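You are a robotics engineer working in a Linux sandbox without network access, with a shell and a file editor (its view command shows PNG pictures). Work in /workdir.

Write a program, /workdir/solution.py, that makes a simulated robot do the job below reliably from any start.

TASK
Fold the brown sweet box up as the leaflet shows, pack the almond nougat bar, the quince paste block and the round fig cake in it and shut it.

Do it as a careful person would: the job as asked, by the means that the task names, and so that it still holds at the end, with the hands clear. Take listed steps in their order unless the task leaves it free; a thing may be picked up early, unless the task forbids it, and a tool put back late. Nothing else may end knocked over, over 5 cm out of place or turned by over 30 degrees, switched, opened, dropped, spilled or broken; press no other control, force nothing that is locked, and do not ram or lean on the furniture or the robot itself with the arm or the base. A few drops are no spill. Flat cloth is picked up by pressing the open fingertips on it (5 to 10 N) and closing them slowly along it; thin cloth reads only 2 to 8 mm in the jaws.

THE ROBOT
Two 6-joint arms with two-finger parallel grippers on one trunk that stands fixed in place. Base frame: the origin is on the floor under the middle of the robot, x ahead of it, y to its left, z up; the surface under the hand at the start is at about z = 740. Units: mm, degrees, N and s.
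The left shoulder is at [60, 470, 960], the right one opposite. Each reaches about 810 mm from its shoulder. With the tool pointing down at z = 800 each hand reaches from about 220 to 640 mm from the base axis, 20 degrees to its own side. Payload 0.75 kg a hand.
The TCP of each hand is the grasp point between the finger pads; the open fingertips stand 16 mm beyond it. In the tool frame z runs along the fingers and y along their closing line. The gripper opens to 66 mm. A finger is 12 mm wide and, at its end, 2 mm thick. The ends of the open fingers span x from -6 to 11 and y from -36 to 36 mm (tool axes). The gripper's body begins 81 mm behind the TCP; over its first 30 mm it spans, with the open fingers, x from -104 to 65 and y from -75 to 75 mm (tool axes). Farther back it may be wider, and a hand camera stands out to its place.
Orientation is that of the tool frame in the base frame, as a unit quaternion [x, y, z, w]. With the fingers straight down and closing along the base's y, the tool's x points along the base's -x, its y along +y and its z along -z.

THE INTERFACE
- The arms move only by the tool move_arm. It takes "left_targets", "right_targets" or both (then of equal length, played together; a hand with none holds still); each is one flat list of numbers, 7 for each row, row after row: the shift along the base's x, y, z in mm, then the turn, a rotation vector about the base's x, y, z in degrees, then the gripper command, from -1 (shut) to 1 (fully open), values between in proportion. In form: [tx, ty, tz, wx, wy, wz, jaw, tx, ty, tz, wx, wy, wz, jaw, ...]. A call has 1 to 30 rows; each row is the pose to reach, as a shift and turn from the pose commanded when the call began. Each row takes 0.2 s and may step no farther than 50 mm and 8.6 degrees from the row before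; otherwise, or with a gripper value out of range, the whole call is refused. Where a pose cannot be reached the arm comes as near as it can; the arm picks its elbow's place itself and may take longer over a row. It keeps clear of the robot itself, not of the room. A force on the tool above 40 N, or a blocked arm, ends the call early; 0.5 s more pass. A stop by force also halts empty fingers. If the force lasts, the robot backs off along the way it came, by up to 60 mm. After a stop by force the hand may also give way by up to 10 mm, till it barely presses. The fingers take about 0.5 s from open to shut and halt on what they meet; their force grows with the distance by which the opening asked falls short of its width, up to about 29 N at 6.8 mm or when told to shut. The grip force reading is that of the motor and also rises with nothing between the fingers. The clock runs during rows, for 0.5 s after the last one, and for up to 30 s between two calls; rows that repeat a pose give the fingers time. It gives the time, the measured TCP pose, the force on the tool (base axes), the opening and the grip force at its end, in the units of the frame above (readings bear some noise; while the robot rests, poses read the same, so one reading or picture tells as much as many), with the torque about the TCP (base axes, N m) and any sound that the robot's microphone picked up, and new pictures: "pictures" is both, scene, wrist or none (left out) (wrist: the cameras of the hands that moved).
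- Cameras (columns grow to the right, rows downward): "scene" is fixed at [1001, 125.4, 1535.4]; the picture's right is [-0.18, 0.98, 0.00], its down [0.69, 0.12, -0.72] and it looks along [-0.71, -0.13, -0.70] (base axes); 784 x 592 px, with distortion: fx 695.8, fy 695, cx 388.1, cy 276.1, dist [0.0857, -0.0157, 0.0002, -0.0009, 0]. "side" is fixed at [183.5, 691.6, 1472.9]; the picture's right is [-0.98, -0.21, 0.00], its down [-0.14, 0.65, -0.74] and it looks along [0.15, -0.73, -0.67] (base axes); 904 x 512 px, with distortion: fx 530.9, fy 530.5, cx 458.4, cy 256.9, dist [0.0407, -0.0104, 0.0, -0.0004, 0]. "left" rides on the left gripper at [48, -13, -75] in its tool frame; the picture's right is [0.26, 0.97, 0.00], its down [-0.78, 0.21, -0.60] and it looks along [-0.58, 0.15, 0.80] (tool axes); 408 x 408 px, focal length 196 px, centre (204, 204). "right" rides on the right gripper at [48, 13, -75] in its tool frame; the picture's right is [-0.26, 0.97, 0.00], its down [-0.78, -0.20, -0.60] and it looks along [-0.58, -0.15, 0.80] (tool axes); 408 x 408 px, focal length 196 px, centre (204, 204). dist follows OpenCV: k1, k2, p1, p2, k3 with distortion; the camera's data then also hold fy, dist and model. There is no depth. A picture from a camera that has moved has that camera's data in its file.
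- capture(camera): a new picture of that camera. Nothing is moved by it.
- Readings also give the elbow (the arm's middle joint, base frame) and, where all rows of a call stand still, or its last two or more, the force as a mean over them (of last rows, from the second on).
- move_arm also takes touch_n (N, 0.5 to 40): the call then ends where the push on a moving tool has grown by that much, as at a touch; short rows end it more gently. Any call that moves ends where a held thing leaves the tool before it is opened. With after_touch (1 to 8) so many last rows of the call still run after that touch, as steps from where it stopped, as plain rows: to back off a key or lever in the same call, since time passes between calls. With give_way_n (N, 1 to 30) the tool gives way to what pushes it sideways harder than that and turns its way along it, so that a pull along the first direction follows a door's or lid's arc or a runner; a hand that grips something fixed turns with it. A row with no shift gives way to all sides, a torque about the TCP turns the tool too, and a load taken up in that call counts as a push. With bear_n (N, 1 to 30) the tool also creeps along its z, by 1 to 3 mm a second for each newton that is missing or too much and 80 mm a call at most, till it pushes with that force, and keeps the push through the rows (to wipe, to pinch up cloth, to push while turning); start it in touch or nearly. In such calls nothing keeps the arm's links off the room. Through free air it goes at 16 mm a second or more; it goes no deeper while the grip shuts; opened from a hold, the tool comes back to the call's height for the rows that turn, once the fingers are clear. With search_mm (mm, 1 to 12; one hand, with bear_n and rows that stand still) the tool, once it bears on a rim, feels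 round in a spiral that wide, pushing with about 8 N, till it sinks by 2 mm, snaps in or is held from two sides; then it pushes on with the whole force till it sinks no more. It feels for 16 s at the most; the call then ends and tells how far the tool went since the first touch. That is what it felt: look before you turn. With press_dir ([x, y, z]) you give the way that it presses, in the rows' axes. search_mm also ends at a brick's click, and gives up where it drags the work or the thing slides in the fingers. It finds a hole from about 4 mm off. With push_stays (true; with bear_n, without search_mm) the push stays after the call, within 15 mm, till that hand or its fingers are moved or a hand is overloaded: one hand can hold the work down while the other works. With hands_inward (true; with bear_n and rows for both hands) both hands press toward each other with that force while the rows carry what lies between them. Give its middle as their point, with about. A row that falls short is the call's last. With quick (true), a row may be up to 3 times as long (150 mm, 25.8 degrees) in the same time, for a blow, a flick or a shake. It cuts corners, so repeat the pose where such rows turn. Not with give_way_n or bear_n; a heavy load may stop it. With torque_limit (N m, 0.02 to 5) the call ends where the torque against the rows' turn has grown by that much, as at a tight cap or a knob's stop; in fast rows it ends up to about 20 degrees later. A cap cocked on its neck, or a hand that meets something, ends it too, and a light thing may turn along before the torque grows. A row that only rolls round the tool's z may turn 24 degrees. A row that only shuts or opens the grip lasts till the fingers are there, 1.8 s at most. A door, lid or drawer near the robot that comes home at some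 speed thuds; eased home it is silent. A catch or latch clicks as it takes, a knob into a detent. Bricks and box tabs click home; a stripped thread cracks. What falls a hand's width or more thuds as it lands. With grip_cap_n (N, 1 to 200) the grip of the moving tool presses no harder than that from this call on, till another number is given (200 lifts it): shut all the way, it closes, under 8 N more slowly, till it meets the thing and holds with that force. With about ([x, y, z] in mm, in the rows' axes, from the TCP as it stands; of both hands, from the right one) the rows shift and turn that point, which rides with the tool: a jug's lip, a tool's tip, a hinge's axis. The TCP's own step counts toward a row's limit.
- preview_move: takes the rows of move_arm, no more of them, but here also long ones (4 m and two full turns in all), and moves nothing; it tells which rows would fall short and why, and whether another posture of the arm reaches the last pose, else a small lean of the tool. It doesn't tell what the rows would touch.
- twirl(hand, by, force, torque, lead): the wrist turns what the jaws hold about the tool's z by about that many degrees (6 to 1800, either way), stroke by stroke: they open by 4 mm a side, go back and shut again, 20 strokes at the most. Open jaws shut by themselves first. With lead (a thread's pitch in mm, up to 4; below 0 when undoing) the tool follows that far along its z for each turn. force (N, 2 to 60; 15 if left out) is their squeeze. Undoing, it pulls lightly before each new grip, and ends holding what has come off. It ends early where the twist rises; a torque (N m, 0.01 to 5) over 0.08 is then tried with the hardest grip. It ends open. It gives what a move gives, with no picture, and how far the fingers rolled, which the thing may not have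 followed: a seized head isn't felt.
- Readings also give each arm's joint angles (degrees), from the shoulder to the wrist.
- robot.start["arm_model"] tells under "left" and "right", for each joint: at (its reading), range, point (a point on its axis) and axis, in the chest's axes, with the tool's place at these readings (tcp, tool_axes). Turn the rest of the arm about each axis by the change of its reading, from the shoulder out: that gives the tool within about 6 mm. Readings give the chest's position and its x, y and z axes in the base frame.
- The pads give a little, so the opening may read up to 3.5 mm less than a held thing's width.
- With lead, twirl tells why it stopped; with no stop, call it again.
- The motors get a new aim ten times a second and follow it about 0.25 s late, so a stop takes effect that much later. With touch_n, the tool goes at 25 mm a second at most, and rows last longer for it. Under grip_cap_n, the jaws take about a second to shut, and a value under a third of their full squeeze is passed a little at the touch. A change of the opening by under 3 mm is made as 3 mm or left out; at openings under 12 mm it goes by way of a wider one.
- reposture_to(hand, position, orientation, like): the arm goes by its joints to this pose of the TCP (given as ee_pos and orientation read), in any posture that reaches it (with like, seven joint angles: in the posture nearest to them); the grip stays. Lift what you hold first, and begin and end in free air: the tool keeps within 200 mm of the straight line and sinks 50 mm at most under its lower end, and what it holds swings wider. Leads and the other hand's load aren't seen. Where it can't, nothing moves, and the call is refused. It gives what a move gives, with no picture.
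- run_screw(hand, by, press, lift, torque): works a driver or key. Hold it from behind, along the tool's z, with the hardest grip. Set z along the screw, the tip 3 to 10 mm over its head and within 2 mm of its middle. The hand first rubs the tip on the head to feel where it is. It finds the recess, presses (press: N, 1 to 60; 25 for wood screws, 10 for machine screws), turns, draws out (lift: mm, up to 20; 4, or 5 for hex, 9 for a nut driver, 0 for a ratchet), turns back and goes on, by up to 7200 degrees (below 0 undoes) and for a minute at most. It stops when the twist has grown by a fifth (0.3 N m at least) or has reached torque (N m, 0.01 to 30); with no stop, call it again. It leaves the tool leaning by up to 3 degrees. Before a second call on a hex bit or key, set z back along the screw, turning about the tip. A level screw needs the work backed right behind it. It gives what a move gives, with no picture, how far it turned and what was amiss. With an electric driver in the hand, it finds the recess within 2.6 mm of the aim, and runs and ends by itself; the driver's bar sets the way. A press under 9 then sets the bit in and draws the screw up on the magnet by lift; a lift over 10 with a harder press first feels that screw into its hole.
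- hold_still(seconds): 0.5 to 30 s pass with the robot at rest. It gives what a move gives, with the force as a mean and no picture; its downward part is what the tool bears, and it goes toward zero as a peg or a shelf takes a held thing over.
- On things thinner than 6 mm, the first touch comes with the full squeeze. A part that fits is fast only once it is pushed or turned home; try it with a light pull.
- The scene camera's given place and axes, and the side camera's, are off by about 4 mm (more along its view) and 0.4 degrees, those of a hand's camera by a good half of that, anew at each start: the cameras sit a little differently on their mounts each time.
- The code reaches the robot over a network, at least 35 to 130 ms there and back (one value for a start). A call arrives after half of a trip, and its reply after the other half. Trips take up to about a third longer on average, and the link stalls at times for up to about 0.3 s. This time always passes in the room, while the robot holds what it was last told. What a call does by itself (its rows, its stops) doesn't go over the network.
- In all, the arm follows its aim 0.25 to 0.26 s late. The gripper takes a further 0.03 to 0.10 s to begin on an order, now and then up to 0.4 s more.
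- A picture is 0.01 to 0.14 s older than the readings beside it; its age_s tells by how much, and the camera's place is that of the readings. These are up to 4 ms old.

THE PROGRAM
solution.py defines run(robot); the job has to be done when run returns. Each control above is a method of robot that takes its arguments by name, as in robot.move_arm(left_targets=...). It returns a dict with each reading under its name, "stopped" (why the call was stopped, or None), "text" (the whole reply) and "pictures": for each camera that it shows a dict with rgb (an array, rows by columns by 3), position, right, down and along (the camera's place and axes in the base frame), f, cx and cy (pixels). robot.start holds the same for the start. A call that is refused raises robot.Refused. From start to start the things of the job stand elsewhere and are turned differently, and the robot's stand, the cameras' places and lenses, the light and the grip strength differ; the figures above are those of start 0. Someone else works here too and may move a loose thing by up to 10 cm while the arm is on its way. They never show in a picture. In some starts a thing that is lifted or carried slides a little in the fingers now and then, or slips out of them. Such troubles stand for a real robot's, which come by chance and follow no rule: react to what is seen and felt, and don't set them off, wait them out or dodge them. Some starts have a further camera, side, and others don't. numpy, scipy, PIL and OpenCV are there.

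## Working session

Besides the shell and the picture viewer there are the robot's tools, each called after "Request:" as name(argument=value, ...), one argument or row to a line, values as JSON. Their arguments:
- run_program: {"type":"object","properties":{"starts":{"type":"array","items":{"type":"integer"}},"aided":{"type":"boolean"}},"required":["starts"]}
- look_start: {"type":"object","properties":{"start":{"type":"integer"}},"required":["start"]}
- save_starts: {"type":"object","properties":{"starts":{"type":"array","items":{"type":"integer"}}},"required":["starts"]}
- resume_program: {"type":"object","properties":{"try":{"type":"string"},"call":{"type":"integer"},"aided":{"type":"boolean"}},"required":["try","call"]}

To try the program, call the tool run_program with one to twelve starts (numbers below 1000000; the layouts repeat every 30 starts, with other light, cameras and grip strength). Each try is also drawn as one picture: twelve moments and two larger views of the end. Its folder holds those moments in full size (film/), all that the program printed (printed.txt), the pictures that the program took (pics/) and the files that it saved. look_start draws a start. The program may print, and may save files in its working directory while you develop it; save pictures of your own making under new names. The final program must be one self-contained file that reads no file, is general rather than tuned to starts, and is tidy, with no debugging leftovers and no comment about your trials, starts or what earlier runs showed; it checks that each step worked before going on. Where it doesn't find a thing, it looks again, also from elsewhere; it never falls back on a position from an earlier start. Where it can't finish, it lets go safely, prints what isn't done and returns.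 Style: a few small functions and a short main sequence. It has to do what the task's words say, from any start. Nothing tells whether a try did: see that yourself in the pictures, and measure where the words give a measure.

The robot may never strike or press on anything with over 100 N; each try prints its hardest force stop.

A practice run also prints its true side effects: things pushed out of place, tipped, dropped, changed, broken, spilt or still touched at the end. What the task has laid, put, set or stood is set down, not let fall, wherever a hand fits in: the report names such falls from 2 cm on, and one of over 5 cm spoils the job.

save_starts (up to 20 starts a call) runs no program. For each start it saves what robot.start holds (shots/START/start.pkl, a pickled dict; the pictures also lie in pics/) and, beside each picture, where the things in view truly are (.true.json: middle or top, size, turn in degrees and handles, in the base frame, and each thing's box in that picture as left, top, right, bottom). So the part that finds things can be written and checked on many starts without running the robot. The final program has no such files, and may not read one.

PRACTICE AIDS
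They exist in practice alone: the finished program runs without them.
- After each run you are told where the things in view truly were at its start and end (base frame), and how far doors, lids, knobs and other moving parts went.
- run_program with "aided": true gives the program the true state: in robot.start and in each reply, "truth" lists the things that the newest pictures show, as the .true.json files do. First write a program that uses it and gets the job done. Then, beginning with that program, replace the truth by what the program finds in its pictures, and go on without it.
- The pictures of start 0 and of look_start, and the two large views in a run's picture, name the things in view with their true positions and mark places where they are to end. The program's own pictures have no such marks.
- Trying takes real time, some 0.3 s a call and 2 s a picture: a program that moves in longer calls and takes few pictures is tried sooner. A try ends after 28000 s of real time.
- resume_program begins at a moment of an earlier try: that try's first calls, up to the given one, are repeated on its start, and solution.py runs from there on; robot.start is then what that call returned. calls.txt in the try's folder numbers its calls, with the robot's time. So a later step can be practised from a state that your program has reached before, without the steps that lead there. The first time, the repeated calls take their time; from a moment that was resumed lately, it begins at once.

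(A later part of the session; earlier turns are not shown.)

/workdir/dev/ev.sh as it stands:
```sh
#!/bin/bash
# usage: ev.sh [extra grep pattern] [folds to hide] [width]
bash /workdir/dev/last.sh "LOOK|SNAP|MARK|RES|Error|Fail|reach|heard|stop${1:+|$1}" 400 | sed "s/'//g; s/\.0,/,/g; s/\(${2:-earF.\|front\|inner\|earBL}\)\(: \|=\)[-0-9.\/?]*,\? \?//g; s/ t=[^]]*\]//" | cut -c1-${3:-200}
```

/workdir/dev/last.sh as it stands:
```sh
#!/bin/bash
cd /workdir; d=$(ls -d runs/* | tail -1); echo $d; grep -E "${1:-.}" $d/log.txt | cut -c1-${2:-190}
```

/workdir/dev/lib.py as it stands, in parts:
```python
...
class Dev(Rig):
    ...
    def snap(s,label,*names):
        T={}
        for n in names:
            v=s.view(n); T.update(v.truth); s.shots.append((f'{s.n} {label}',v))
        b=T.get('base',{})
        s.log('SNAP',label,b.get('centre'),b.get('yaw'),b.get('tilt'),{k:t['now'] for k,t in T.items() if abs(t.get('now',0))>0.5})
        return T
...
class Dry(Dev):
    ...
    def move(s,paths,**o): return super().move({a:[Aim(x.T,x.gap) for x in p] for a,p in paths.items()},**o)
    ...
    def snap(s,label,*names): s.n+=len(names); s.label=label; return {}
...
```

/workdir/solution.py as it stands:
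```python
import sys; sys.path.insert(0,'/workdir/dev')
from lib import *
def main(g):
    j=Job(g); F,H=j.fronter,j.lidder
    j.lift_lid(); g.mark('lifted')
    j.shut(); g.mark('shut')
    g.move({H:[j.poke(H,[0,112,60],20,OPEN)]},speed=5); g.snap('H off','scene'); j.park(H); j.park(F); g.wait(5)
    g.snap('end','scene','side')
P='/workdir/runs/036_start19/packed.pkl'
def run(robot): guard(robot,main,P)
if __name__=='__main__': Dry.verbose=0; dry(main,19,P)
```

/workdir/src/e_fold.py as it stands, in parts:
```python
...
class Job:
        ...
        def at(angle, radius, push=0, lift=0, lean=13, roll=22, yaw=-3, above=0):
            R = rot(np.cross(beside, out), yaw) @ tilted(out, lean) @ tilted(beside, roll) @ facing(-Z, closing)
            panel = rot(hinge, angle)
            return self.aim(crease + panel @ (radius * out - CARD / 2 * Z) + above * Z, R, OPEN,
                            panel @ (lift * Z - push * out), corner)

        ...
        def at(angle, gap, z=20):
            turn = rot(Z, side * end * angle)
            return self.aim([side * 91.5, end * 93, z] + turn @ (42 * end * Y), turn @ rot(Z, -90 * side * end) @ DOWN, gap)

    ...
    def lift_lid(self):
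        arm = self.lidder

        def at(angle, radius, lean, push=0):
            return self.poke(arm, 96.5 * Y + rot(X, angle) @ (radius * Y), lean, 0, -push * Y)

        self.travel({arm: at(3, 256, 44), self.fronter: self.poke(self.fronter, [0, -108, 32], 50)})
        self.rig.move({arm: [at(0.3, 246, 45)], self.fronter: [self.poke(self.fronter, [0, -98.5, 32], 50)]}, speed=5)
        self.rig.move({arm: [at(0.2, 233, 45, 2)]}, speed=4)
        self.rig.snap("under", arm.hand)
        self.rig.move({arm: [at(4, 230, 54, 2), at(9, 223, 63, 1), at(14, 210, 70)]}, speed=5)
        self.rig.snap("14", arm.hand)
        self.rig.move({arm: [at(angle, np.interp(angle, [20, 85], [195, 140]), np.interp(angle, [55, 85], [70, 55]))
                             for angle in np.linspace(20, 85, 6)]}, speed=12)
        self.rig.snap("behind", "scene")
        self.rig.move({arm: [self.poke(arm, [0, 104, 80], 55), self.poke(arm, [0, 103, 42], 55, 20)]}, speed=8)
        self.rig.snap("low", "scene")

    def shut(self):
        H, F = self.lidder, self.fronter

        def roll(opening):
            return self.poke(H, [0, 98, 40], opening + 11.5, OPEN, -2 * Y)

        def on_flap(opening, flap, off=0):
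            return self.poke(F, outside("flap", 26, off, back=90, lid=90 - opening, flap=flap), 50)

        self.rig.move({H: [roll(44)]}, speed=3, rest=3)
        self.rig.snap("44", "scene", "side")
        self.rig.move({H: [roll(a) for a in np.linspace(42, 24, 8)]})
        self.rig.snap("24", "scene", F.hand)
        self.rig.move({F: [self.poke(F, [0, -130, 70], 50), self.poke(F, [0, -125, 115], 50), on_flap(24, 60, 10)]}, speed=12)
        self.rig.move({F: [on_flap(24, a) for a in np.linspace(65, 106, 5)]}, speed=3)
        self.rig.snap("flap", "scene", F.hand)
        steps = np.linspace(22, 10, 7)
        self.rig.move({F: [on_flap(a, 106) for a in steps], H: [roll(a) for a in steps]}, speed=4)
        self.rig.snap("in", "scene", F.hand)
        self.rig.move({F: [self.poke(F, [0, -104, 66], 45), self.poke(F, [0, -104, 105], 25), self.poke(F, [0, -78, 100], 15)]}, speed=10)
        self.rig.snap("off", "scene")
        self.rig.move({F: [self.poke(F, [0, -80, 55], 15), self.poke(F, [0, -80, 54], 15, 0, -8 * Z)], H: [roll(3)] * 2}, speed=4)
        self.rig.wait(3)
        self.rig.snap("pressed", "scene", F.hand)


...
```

Request:
resume_program(
  try="036_start19",
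  call=300,
  aided=true,
)

```text
start 19: the program ran to its end; ended at 628 s after 9 calls; force stops 1, the hardest at 40 N; side effects: fig cake on the floor; sweet box front is still touched; sweet box lid is still touched; fig cake was dropped, not set down; picture: runs/037_start19/film.png
truly, at the start (base frame, mm): brown sweet box middle [404.0, -196.0, 741.0], turned -3.0 degrees; almond nougat bar middle [308.0, -535.0, 750.0], turned -124.0 degrees; brown sweet box inside top [404.0, -194.0, 743.0], turned -3.0 degrees; quince paste block middle [447.0, -585.0, 751.0], turned -19.0 degrees; round fig cake middle [399.0, 275.0, 751.0], turned 48.0 degrees; brown sweet box left lid wing middle [307.0, 54.0, 741.0], turned to 0.0 degrees (shut 90.0, open 0.0); brown sweet box left back ear middle [292.0, -68.0, 741.0], turned to 0.0 degrees (shut 90.0, open 0.0); brown sweet box lid middle [415.0, 45.0, 741.0], turned to 0.0 degrees (shut 90.0, open 0.0); brown sweet box back wall middle [409.0, -72.0, 741.0], turned to -0.0 degrees (shut 90.0, open 0.0); brown sweet box left side middle [286.0, -190.0, 741.0], turned to 0.0 degrees (shut 90.0, open 0.0); brown sweet box lid flap middle [420.0, 159.0, 741.0], turned to 0.0 degrees (shut 90.0, open 0.0); brown sweet box right lid wing middle [523.0, 44.0, 741.0], turned to 0.0 degrees (shut 90.0, open 0.0); brown sweet box right back ear middle [527.0, -79.0, 741.0], turned to 0.0 degrees (shut 90.0, open 0.0); brown sweet box inner wall middle [395.0, -378.0, 741.0], turned to -0.0 degrees (shut 90.0, open 0.0); brown sweet box wall top middle [396.0, -349.0, 741.0], turned to -0.0 degrees (shut 90.0, open 0.0); brown sweet box front wall middle [398.0, -319.0, 741.0], turned to -0.0 degrees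 (shut 90.0, open 0.0)
truly, at the end (base frame, mm): brown sweet box middle [387.0, -58.0, 741.0], turned -2.0 degrees; almond nougat bar middle [389.0, -9.0, 753.0], turned 178.0 degrees; brown sweet box inside top [388.0, -56.0, 743.0], turned -2.0 degrees; quince paste block middle [422.0, -79.0, 754.0], turned -2.0 degrees; brown sweet box front wall middle [384.0, -155.0, 768.0], turned to 89.7 degrees (shut 90.0, open 0.0); brown sweet box inner wall middle [384.0, -148.0, 770.0], turned to 102.9 degrees (shut 90.0, open 0.0); brown sweet box wall top middle [384.0, -152.0, 795.0], turned to 76.1 degrees (shut 90.0, open 0.0); brown sweet box lid middle [391.0, 37.0, 860.0], turned to 72.3 degrees (shut 90.0, open 0.0); brown sweet box back wall middle [391.0, 58.0, 760.0], turned to 43.5 degrees (shut 90.0, open 0.0); brown sweet box right back ear middle [454.0, 28.0, 769.0], turned to 100.0 degrees (shut 90.0, open 0.0); brown sweet box right lid wing middle [478.0, 14.0, 855.0], turned to 85.7 degrees (shut 90.0, open 0.0); brown sweet box left back ear middle [327.0, 32.0, 769.0], turned to 100.7 degrees (shut 90.0, open 0.0); brown sweet box left lid wing middle [302.0, 19.0, 855.0], turned to 87.1 degrees (shut 90.0, open 0.0); brown sweet box lid flap middle [389.0, -25.0, 942.0], turned to 66.5 degrees (shut 90.0, open 0.0); brown sweet box right side middle [480.0, -61.0, 768.0], turned to 88.5 degrees (shut 90.0, open 0.0); brown sweet box left side middle [295.0, -55.0, 768.0], turned to 88.5 degrees (shut 90.0, open 0.0)
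truly, parts that move: brown sweet box left lid wing turns from 90 (shut) to 0 (open) degrees: 0 at the start, 0 to 87.8 on the way, 87.1 at the end; brown sweet box left back ear turns from 90 (shut) to 0 (open) degrees: 0 at the start, 0 to 100.8 on the way, 100.7 at the end; brown sweet box lid turns from 90 (shut) to 0 (open) degrees: 0 at the start, 0 to 86.8 on the way, 72.3 at the end; brown sweet box back wall turns from 90 (shut) to 0 (open) degrees: -0 at the start, -0 to 43.5 on the way, 43.5 at the end; brown sweet box left side turns from 90 (shut) to 0 (open) degrees: 0 at the start, 0 to 88.6 on the way, 88.5 at the end; brown sweet box lid flap turns from 90 (shut) to 0 (open) degrees: 0 at the start, 0 to 66.6 on the way, 66.5 at the end; brown sweet box right lid wing turns from 90 (shut) to 0 (open) degrees: 0 at the start, 0 to 86.7 on the way, 85.7 at the end; brown sweet box right back ear turns from 90 (shut) to 0 (open) degrees: 0 at the start, 0 to 100.1 on the way, 100 at the end
line 5, in main
    j.lift_lid(); g.mark('lifted')
    ~~~~~~~~~~^^
  File "/workdir/src/e_fold.py", line 248, in lift_lid
    self.rig.move({arm: [self.poke(arm, [0, 104, 80], 55), self.poke(arm, [0, 103, 42], 55, 20)]}, speed=8)
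    ~~~~~~~~~~~~~^^^^^^^^^^^^^^^^^^^^^^^^^^^^^^^^^^^^^^^^^^^^^^^^^^^^^^^^^^^^^^^^^^^^^^^^^^^^^^^^^^^^^^^^^^
  File "/workdir/src/d_motion.py", line 113, in move
    raise Failed(reply["stopped"])
lib.Failed: stopped in row 12 (left hand): the force on the tool passed its limit at 40 N (the readings are from after the stop); the commanded pose is now the measured one
```

```bash
cd /workdir && bash dev/ev.sh "  [lr] "
```

```text
runs/037_start19
[301   l 18 tip [ -1.8 353.6  13.2] miss [-1.8  1.5 -0.2] w 0.0 25.9 F [-1.1 -0.2  1.8]  
[301   r 18 tip [  -0.2 -106.3   31.5] miss [-0.2  1.7 -0.5] w 0.0 25.8 F [-2.3 -0.4  1.1]  
[302   l 4 tip [ -0.7 343.7   1.8] miss [-0.7  1.2  0.5] w 0.0 26.4 F [-1.8 -0.1  1.4]  
[302   r 4 tip [  1.3 -98.5  31.5] miss [ 1.3  0.  -0.5] w 0.0 25.5 F [-2.1 -2.8  2.3]  
[303   l 4 tip [  0.4 331.9   1. ] miss [0.4 2.4 0.2] w 0.0 25.6 F [-2.9  3.   3.3]  
[304 SNAP under [372, -43, 741.0] 1.0 0 {flap: 66.6, top: 76, lid: 2.6, wingR: 86.7, wingL: 87.8, sideR: 88.5, sideL: 88.6, earBR: 77.2, }
[305   l 14 tip [ -0.8 300.7  50.8] miss [-0.8  0.4 -0. ] w 0.0 26.0 F [-1.3  0.8  2.8]  
[306 SNAP 14 [372, -44, 741.0] 1.0 0 {top: 76, flap: 66.5, lid: 11, wingR: 86.7, wingL: 87.8, sideR: 88.5, sideL: 88.6, back: 9.2, earBR: 77.2, }
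[307   l 22 tip [  5.3 113.3 139.2] miss [ 5.3  4.6 -0.2] w 0.0 25.8 F [-3.2  5.   1.8]  
[308 SNAP behind [372, -44, 741.0] 1.0 0 {top: 76, lid: 86.8, flap: 66.5, wingR: 86.7, wingL: 87.7, earBR: 77.9, back: 19.3, sideR: 88.3, sideL: 88.2}
[309   l 12 tip [23.3 98.6 88.1] miss [0. 0. 0.] w 20.5 0.3 F [0.7 1.3 2.6] stopped in row 12 (left hand): the force on the tool passed its limit at 40 N (the readings are from after the stop); the co
    raise Failed(reply["stopped"])
lib.Failed: stopped in row 12 (left hand): the force on the tool passed its limit at 40 N (the readings are from after the stop); the commanded pose is now the measured one
```

```bash
cd /workdir
python - <<'E'
s=open('src/e_fold.py').read()
i=s.index('        self.rig.snap("under", arm.hand)');k=s.index('    def shut(')
s=s[:i]+'''        self.rig.move({arm: [at(4, 230, 54, 2), at(9, 223, 63, 1), at(14, 210, 70)]}, speed=5)
        self.rig.move({arm: [at(20, 195, 70), at(36, 185, 70), at(54, 172, 70)]}, speed=12)
        self.rig.snap("behind", "scene")
        self.rig.move({arm: [at(40, 90, 67)]}, speed=10)
        self.rig.snap("low", "scene")
        self.rig.move({arm: [at(6, 64, 47)]}, speed=6)
        self.rig.snap("foot", "scene")
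        self.rig.move({arm: [at(6, 48, 47, 2)] + [at(angle, 46, lean, 1) for angle, lean in ((20, 51), (40, 55), (60, 55))]}, speed=4)
        self.rig.snap("60", "scene")
        self.rig.move({arm: [at(75, 43, 55, 1), at(86, 40, 55, 2)]}, speed=4)
        self.rig.snap("86", "scene")

'''+s[k:]
open('src/e_fold.py','w').write(s)
E
python solution.py
```

```text
dry ok 340
```

Request:
resume_program(
  try="036_start19",
  call=300,
  aided=true,
)

```text
start 19: the program ran to its end; ended at 656 s after 30 calls; force stops 1, the hardest at 41 N; side effects: fig cake on the floor; sweet box lid is still touched; sweet box flap is still touched; fig cake was dropped, not set down; picture: runs/038_start19/film.png
truly, at the start (base frame, mm): brown sweet box middle [404.0, -196.0, 741.0], turned -3.0 degrees; almond nougat bar middle [308.0, -535.0, 750.0], turned -124.0 degrees; brown sweet box inside top [404.0, -194.0, 743.0], turned -3.0 degrees; quince paste block middle [447.0, -585.0, 751.0], turned -19.0 degrees; round fig cake middle [399.0, 275.0, 751.0], turned 48.0 degrees; brown sweet box left lid wing middle [307.0, 54.0, 741.0], turned to 0.0 degrees (shut 90.0, open 0.0); brown sweet box left back ear middle [292.0, -68.0, 741.0], turned to 0.0 degrees (shut 90.0, open 0.0); brown sweet box lid middle [415.0, 45.0, 741.0], turned to 0.0 degrees (shut 90.0, open 0.0); brown sweet box back wall middle [409.0, -72.0, 741.0], turned to -0.0 degrees (shut 90.0, open 0.0); brown sweet box left side middle [286.0, -190.0, 741.0], turned to 0.0 degrees (shut 90.0, open 0.0); brown sweet box lid flap middle [420.0, 159.0, 741.0], turned to 0.0 degrees (shut 90.0, open 0.0); brown sweet box right lid wing middle [523.0, 44.0, 741.0], turned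 to 0.0 degrees (shut 90.0, open 0.0); brown sweet box right back ear middle [527.0, -79.0, 741.0], turned to 0.0 degrees (shut 90.0, open 0.0); brown sweet box inner wall middle [395.0, -378.0, 741.0], turned to -0.0 degrees (shut 90.0, open 0.0); brown sweet box wall top middle [396.0, -349.0, 741.0], turned to -0.0 degrees (shut 90.0, open 0.0); brown sweet box front wall middle [398.0, -319.0, 741.0], turned to -0.0 degrees (shut 90.0, open 0.0)
truly, at the end (base frame, mm): brown sweet box middle [395.0, -109.0, 741.0], turned 5.0 degrees; almond nougat bar middle [390.0, -62.0, 753.0], turned -175.0 degrees; brown sweet box inside top [395.0, -108.0, 743.0], turned 5.0 degrees; quince paste block middle [433.0, -128.0, 754.0], turned 6.0 degrees; brown sweet box back wall middle [385.0, 0.0, 765.0], turned to 61.5 degrees (shut 90.0, open 0.0); brown sweet box lid flap middle [395.0, -101.0, 934.0], turned to 89.3 degrees (shut 90.0, open 0.0); brown sweet box lid middle [388.0, -35.0, 867.0], turned to 59.5 degrees (shut 90.0, open 0.0); brown sweet box right back ear middle [449.0, -9.0, 769.0], turned to 87.4 degrees (shut 90.0, open 0.0); brown sweet box wall top middle [404.0, -202.0, 795.0], turned to 74.4 degrees (shut 90.0, open 0.0); brown sweet box left back ear middle [324.0, -21.0, 769.0], turned to 87.4 degrees (shut 90.0, open 0.0); brown sweet box inner wall middle [404.0, -199.0, 770.0], turned to 104.5 degrees (shut 90.0, open 0.0); brown sweet box right lid wing middle [478.0, -46.0, 859.0], turned to 86.3 degrees (shut 90.0, open 0.0); brown sweet box left lid wing middle [303.0, -63.0, 859.0], turned to 87.4 degrees (shut 90.0, open 0.0); brown sweet box front wall middle [404.0, -206.0, 768.0], turned to 89.7 degrees (shut 90.0, open 0.0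); brown sweet box right side middle [487.0, -101.0, 768.0], turned to 88.5 degrees (shut 90.0, open 0.0); brown sweet box left side middle [304.0, -118.0, 768.0], turned to 88.5 degrees (shut 90.0, open 0.0)
truly, parts that move: brown sweet box left lid wing turns from 90 (shut) to 0 (open) degrees: 0 at the start, 0 to 87.8 on the way, 87.4 at the end; brown sweet box left back ear turns from 90 (shut) to 0 (open) degrees: 0 at the start, 0 to 98 on the way, 87.4 at the end; brown sweet box lid turns from 90 (shut) to 0 (open) degrees: 0 at the start, 0 to 59.5 on the way, 59.5 at the end; brown sweet box back wall turns from 90 (shut) to 0 (open) degrees: -0 at the start, -0 to 90.8 on the way, 61.5 at the end; brown sweet box left side turns from 90 (shut) to 0 (open) degrees: 0 at the start, 0 to 88.6 on the way, 88.5 at the end; brown sweet box lid flap turns from 90 (shut) to 0 (open) degrees: 0 at the start, 0 to 92.7 on the way, 89.3 at the end; brown sweet box right lid wing turns from 90 (shut) to 0 (open) degrees: 0 at the start, 0 to 86.7 on the way, 86.3 at the end; brown sweet box right back ear turns from 90 (shut) to 0 (open) degrees: 0 at the start, 0 to 98 on the way, 87.4 at the end
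t(); g.mark('shut')
    ~~~~~~^^
  File "/workdir/src/e_fold.py", line 275, in shut
    self.rig.move({F: [self.poke(F, [0, -80, 55], 15), self.poke(F, [0, -80, 54], 15, 0, -8 * Z)], H: [roll(3)] * 2}, speed=4)
    ~~~~~~~~~~~~~^^^^^^^^^^^^^^^^^^^^^^^^^^^^^^^^^^^^^^^^^^^^^^^^^^^^^^^^^^^^^^^^^^^^^^^^^^^^^^^^^^^^^^^^^^^^^^^^^^^^^^^^^^^^^
  File "/workdir/src/d_motion.py", line 113, in move
    raise Failed(reply["stopped"])
lib.Failed: stopped in row 13 (right hand): the force on the tool passed its limit at 41 N (the readings are from after the stop); the commanded pose is now the measured one
```

```bash
cd /workdir && bash dev/ev.sh "  [lr] "
```

```text
runs/038_start19
[301   l 18 tip [ -1.5 353.9  13.5] miss [-1.5  1.8  0.1] w 0.0 26.3 F [-2.5 -0.2  1.8]  
[301   r 18 tip [  -0.9 -106.4   31.4] miss [-0.9  1.6 -0.6] w 0.0 25.7 F [-1.6 -0.9  2.7]  
[302   l 4 tip [ -0.4 343.8   1.2] miss [-0.4  1.3 -0.1] w 0.0 25.8 F [-1.1  0.7  1.7]  
[302   r 4 tip [  1.  -98.9  32.1] miss [ 1.  -0.4  0.1] w 0.0 25.9 F [-2.  -0.6  1.4]  
[303   l 4 tip [  0.3 331.8   1.1] miss [0.3 2.3 0.3] w 0.0 25.5 F [-2.   3.5  1.8]  
[304   l 14 tip [ -0.8 300.8  50.1] miss [-0.8  0.5 -0.7] w 0.0 25.7 F [-2.8  0.1  2.4]  
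[305   l 13 tip [  0.7 199.5 138. ] miss [ 0.7  1.9 -1.1] w 0.0 25.3 F [-0.6  2.2 -2.8]  
[306 SNAP behind [372, -44, 741.0] 1.0 0 {top: 76, lid: 49.1, flap: 66.5, wingR: 86.7, wingL: 87.8, sideR: 88.3, sideL: 88.2, back: 18.5, earBR: 77.5, }
[307   l 9 tip [  2.7 169.7  57.3] miss [ 2.7  4.2 -0.6] w 0.0 25.6 F [-1.6  3.   2.3]  
[308 SNAP low [372, -44, 741.0] 1.0 0 {top: 76, lid: 42.8, back: 19.7, wingR: 86.7, wingL: 87.8, earBR: 78.1, flap: 66.5, sideR: 88.3, sideL: 88.2}
[309   l 9 tip [  2.5 162.1   8.5] miss [2.5 1.9 1.8] w 0.0 25.5 F [-2.4  3.   2.2]  
[310 SNAP foot [372, -44, 741.0] 1.0 0 {top: 76, back: 21.2, lid: 53.2, earBR: 78.8, wingR: 86.7, wingL: 87.8, sideR: 88.3, sideL: 88.2, flap: 66.5}
[311   l 17 tip [ 11.  134.6  31.9] miss [11.  15.1 -8. ] w 0.0 25.6 F [ 0.2 10.2 -3.7]  
[312 SNAP 60 [379, -49, 749.0] 0.0 4 {top: 76, back: 25.5, earBR: 80.3, lid: 47.1, wingR: 86.7, wingL: 87.8, sideR: 88.1, sideL: 88.1, flap: 66.5}
[313   l 6 tip [ 21.6 124.8  31.2] miss [21.6 25.5 -8.7] w 0.0 25.7 F [-2.7 17.9  1.6]  
[314 SNAP 86 [387, -56, 745.0] -2.0 2 {top: 74.3, back: 38.6, earBR: 83.7, lid: 36.3, wingR: 86.7, wingL: 87.8, sideR: 88, sideL: 88, flap: 66.5}
[314 MARK lifted call 314
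[315   l 15 tip [18.7 94.4 67.9] miss [18.7 15.   0.8] w 65.4 0.1 F [-1.5 12.5 -0.2]  
[317 SNAP 44 [390, -52, 764.0] -2.0 13 {top: 74.3, back: 90.5, earBR: 90.3, lid: 27.4, sideR: 88.4, sideL: 88.4, wingL: 87.7, wingR: 86.7, flap: 66.4}
[318   l 8 tip [ 38.5 102.8  57.1] miss [38.5 31.7 -2.1] w 63.8 0.1 F [-1.7 22.4  5.4]  
[320 SNAP 24 [402, -59, 753.0] -7.0 7 {top: 74.3, back: 90.8, earBR: 98, lid: 27.6, sideR: 88.4, sideL: 88.4, wingL: 87.7, wingR: 86.7, flap: 66.4}
[321   r 12 tip [ -1.3 -98.4 120.5] miss [-1.3  0.  -0.9] w 0.0 25.7 F [-1.3 -1.2  0.3]  
[322   r 13 tip [  0.5 -75.7 101.5] miss [ 0.5  0.1 -0.4] w 0.0 25.5 F [-2.1 -0.9  1.1]  
[324 SNAP flap [378, -94, 741.0] 4.0 0 {back: 84.9, top: 74.4, earBR: 89.2, lid: 34.4, flap: 66.4, wingL: 87.6, wingR: 86.6, sideL: 88.5, sideR: 88.5}
[325   r 14 tip [ -0.7 -83.3  57.4] miss [-0.7 -0.8 -1.3] w 0.0 26.0 F [-1.7 -2.   1.9]  
[325   l 14 tip [ 1.5 61.8 61.3] miss [ 1.5 -5.5  9.2] w 66.1 0.0 F [-3.4  5.5  6.8]  
[327 SNAP in [378, -94, 741.0] 4.0 0 {top: 74.4, back: 90.5, earBR: 90, lid: 39.2, sideL: 88.5, flap: 89.5, wingL: 87.6, sideR: 88.5, wingR: 86.6}
[328   r 10 tip [  9.5 -80.2 114.6] miss [ 9.5 -2.2 14.6] w 0.0 26.0 F [ -7.5 -12.5  15.7]  
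[329 SNAP off [385, -100, 741.0] 6.0 0 {back: 87.9, earBR: 89.4, flap: 92.7, lid: 27.3, top: 74.4, wingL: 87.6, wingR: 86.6, sideL: 88.5, sideR: 88.5}
[330   r 14 tip [ 22.4 -77.7  98.5] miss [0. 0. 0.] w 0.0 25.3 F [ 0.7 -1.2  3.8] stopped in row 13 (right hand): the force on the tool passed its limit at 41 N (the readings are from after the stop);
[330   l 14 tip [13.  78.7 58.5] miss [0. 0. 0.] w 65.4 0.1 F [-0.1  2.   3.8] stopped in row 13 (right hand): the force on the tool passed its limit at 41 N (the readings are from after the stop); th
    raise Failed(reply["stopped"])
lib.Failed: stopped in row 13 (right hand): the force on the tool passed its limit at 41 N (the readings are from after the stop); the commanded pose is now the measured one
```

```bash
cd /workdir; ls; wc -l src/*.py dev/*.py
```

```text
dev
m1.png
pics
runs
shots
solution.py
src
start0
  122 src/a_geom.py
   82 src/b_model.py
  221 src/c_vision.py
  146 src/d_motion.py
  282 src/e_fold.py
   20 dev/an1.py
    9 dev/an10.py
   29 dev/an2.py
    9 dev/an3.py
   21 dev/an4.py
   19 dev/an5.py
   24 dev/an6.py
   26 dev/an7.py
    9 dev/an8.py
   13 dev/an9.py
   66 dev/fit0.py
   35 dev/kin.py
  207 dev/lib.py
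   46 dev/model.py
   12 dev/mont.py
   13 dev/show.py
   18 dev/top.py
   24 dev/util.py
 1453 total
```

```bash
cd /workdir; cat src/a_geom.py src/b_model.py
```

```text
import cv2
import numpy as np
from scipy.ndimage import gaussian_filter1d, map_coordinates, minimum_filter1d
from scipy.spatial.transform import Rotation

# ------------------------------------------------------------------ geometry (mm, degrees)

X, Y, Z = np.eye(3)
TABLE = 740.0
HANDS = ("left", "right")


def unit(v):
    return np.asarray(v, float) / np.linalg.norm(v)


def rot(axis, degrees):
    return cv2.Rodrigues(unit(axis) * np.radians(degrees))[0]


def from_rotvec(degrees):
    return cv2.Rodrigues(np.radians(np.asarray(degrees, float)))[0]


def rotvec(R):
    return Rotation.from_matrix(R).as_rotvec(degrees=True)


def pose(R=np.eye(3), p=(0, 0, 0)):
    T = np.eye(4)
    T[:3, :3], T[:3, 3] = R, p
    return T


def inv(T):
    return pose(T[:3, :3].T, -T[:3, 3] @ T[:3, :3])


def turn_about(point, axis, degrees):
    R = rot(axis, degrees)
    return pose(R, point - R @ point)


def apply(T, points):
    return np.asarray(points, float) @ T[:3, :3].T + T[:3, 3]


def nudged(T, step):
    """T shifted by step[:3] and turned about its own origin by step[3:], in base axes."""
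    return pose(from_rotvec(step[3:]) @ T[:3, :3], T[:3, 3] + step[:3])


def step_between(A, B):
    return np.r_[B[:3, 3] - A[:3, 3], rotvec(B[:3, :3] @ A[:3, :3].T)]


def in_polygon(polygon, points):
    x, y = points[:, 0, None], points[:, 1, None]
    a = np.asarray(polygon, float)
    b = np.roll(a, -1, 0)
    across = a[:, 0] + (y - a[:, 1]) * (b[:, 0] - a[:, 0]) / (b[:, 1] - a[:, 1] + 1e-9)
    return (((a[:, 1] > y) != (b[:, 1] > y)) & (x < across)).sum(1) % 2 == 1


class Chain:
    """The kinematics of one arm."""

    JOINTS = [0, 1, 3, 4, 5, 6]

    def __init__(self, start, hand):
        model, chest = start["arm_model"][hand], np.array(start["chest position"])
        self.at, self.limits, points, axes = (
            np.array(model[key])[self.JOINTS] for key in ("at", "range", "point", "axis"))
        self.points, self.axes = points + chest, np.array([unit(a) for a in axes])
        axes = Rotation.from_matrix(np.array(model["tool_axes"]).T).as_matrix()
        self.tool = pose(axes, np.array(model["tcp"]) + chest)

    def links(self, q):
        """The tool's pose, and a point on each joint's axis with that axis."""
        T, points, axes = np.eye(4), [], []
        for point, axis, turn in zip(self.points, self.axes, q - self.at):
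            points.append(apply(T, point))
            axes.append(T[:3, :3] @ axis)
            T = T @ turn_about(point, axis, turn)
        return T @ self.tool, np.array(points), np.array(axes)

    def fk(self, q):
        return self.links(q)[0]

    def jacobian(self, q):
        T, points, axes = self.links(q)
        return T, np.vstack([np.radians(np.cross(axes, T[:3, 3] - points)).T, axes.T])

    def ik(self, T, q):
        """The joint angles near q that give the pose T, or None."""
        q = np.array(q, float)
        for _ in range(40):
            here, J = self.jacobian(q)
            miss = step_between(here, T)
            if np.abs(miss).max() < 0.02:
                return q
            step = np.linalg.solve(J.T @ J + 1e-3 * np.eye(6), J.T @ miss)
            q += step * min(1, 20 / np.abs(step).max())
        return None

    def torques(self, q, point, force):
        """The joint torques (N m) that exert a force at a point of the tool."""
        T, points, axes = self.links(q)
        return (np.cross(apply(T, point) - points, force) * axes).sum(1) / 1000

    def weight(self, q):
        """The joint torques (N m) from the arm's own weight."""
        T, points, axes = self.links(q)
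        middles = [points[0], points[[1, 2]].mean(0), points[[2, 4]].mean(0), points[3],
                   points[[4, 5]].mean(0), apply(T, [-8, 0, -100])]
        loads = np.triu(np.tile([0, 7.8, 7.4, 0, 1.5, 6.4], (6, 1)))
        return (np.cross(loads @ middles - loads.sum(1)[:, None] * points, -Z) * axes).sum(1) / 1000

    def margin(self, q):
        return min((q - self.limits[:, 0]).min(), (self.limits[:, 1] - q).min())


# ------------------------------------------------------------------ the blank
# Box frame: origin in the middle of the bottom panel, Y toward the lid, Z up.

CARD = 3.0


def both_sides(half):
    return half + [(-x, y) for x, y in half[::-1]]


def mirrored(outline, sx, sy=1):
    return [(sx * x, sy * y) for x, y in outline][::sx * sy]


def blank_panels():
    """name: (parent, point on the crease, crease axis, outline lying flat, anticlockwise)."""
    ear = [(94.5, 93), (142.5, 93), (142.5, 136), (133, 153.3), (94.5, 153.3)]
    wing = [(87, 153), (100.5, 158.5), (114.5, 174), (131.5, 205), (131.5, 308), (87, 326)]
    inner = [(33, -208.5), (35, -211.5), (65, -211.5), (67, -208.5), (85.5, -208.5), (88, -156.5)]
    side = [(91.5, -93), (144.5, -93), (144.5, 93), (91.5, 93)]
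    panels = {
        "base": (None, 0 * X, X, both_sides([(91.5, -96.5), (91.5, 96.5)])),
        "front": ("base", -96.5 * Y, -X, both_sides([(91.5, -149.5), (91.5, -96.5)])),
        "top": ("front", -149.5 * Y, -X, both_sides([(88, -156.5), (88, -149.5)])),
        "inner": ("top", -156.5 * Y, -X, both_sides(inner)),
        "back": ("base", 96.5 * Y, X, both_sides([(91.5, 96.5), (91.5, 149.5)])),
        "lid": ("back", 149.5 * Y, X, both_sides([(87, 149.5), (87, 332.5)])),
        "flap": ("lid", 332.5 * Y, X, both_sides([(82, 332.5), (70.5, 376.5)])),
    }
    for s, tag in ((1, "R"), (-1, "L")):
        panels["side" + tag] = ("base", s * 91.5 * X, -s * Y, mirrored(side, s))
        panels["earF" + tag] = ("side" + tag, -93 * Y, -X, mirrored(ear, s, -1))
        panels["earB" + tag] = ("side" + tag, 93 * Y, X, mirrored(ear, s))
        panels["wing" + tag] = ("lid", s * 87 * X, -s * Y, mirrored(wing, s))
    return panels


PANELS = blank_panels()
NAMES = list(PANELS)
FOLDS = NAMES[1:]


def panel_frames(box, angles):
    """For each panel, the map from flat-blank coordinates to the base frame."""
    frames = {"base": box}
    for name in FOLDS:
        parent, point, axis, _ = PANELS[name]
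        frames[name] = frames[parent] @ turn_about(point, axis, angles.get(name, 0))
    return frames


def carried_by(fold, name):
    return name is not None and (name == fold or carried_by(fold, PANELS[name][0]))


CUT, SLIT, CREASE = range(3)


def blank_marks(spacing=5):
    """Points along the cuts, slits and creases: rows of x, y, outward normal, kind, panel."""
    def on_card(p):
        return any(in_polygon(panel[3], p[None])[0] for panel in PANELS.values())

    marks = [(s * x, -91.2, 0, 1, SLIT, 0) for s in (1, -1) for x in range(35, 66, 4)]
    for index, (name, (parent, point, axis, outline)) in enumerate(PANELS.items()):
        corners = np.array(outline, float)
        for a, b in zip(corners, np.roll(corners, -1, 0)):
            normal, count = unit([b[1] - a[1], a[0] - b[0]]), int(np.linalg.norm(b - a) / spacing)
            for p in a + np.outer((np.arange(count) + 0.5) / max(count, 1), b - a):
                if not on_card(p + 0.5 * normal):
                    marks.append((*p, *normal, CUT, index))
                    if name.startswith("ear") and on_card(p + 6 * normal):
                        marks.append((*(p + 1.5 * normal), *normal, SLIT, index))
                elif parent and abs((p - point[:2]) @ normal) < 0.1:
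                    marks.append((*p, *normal, CREASE, index))
    return np.array(marks)


MARKS = blank_marks()
CARRIES = np.array([[carried_by(fold, name) for fold in FOLDS] for name in NAMES])
```

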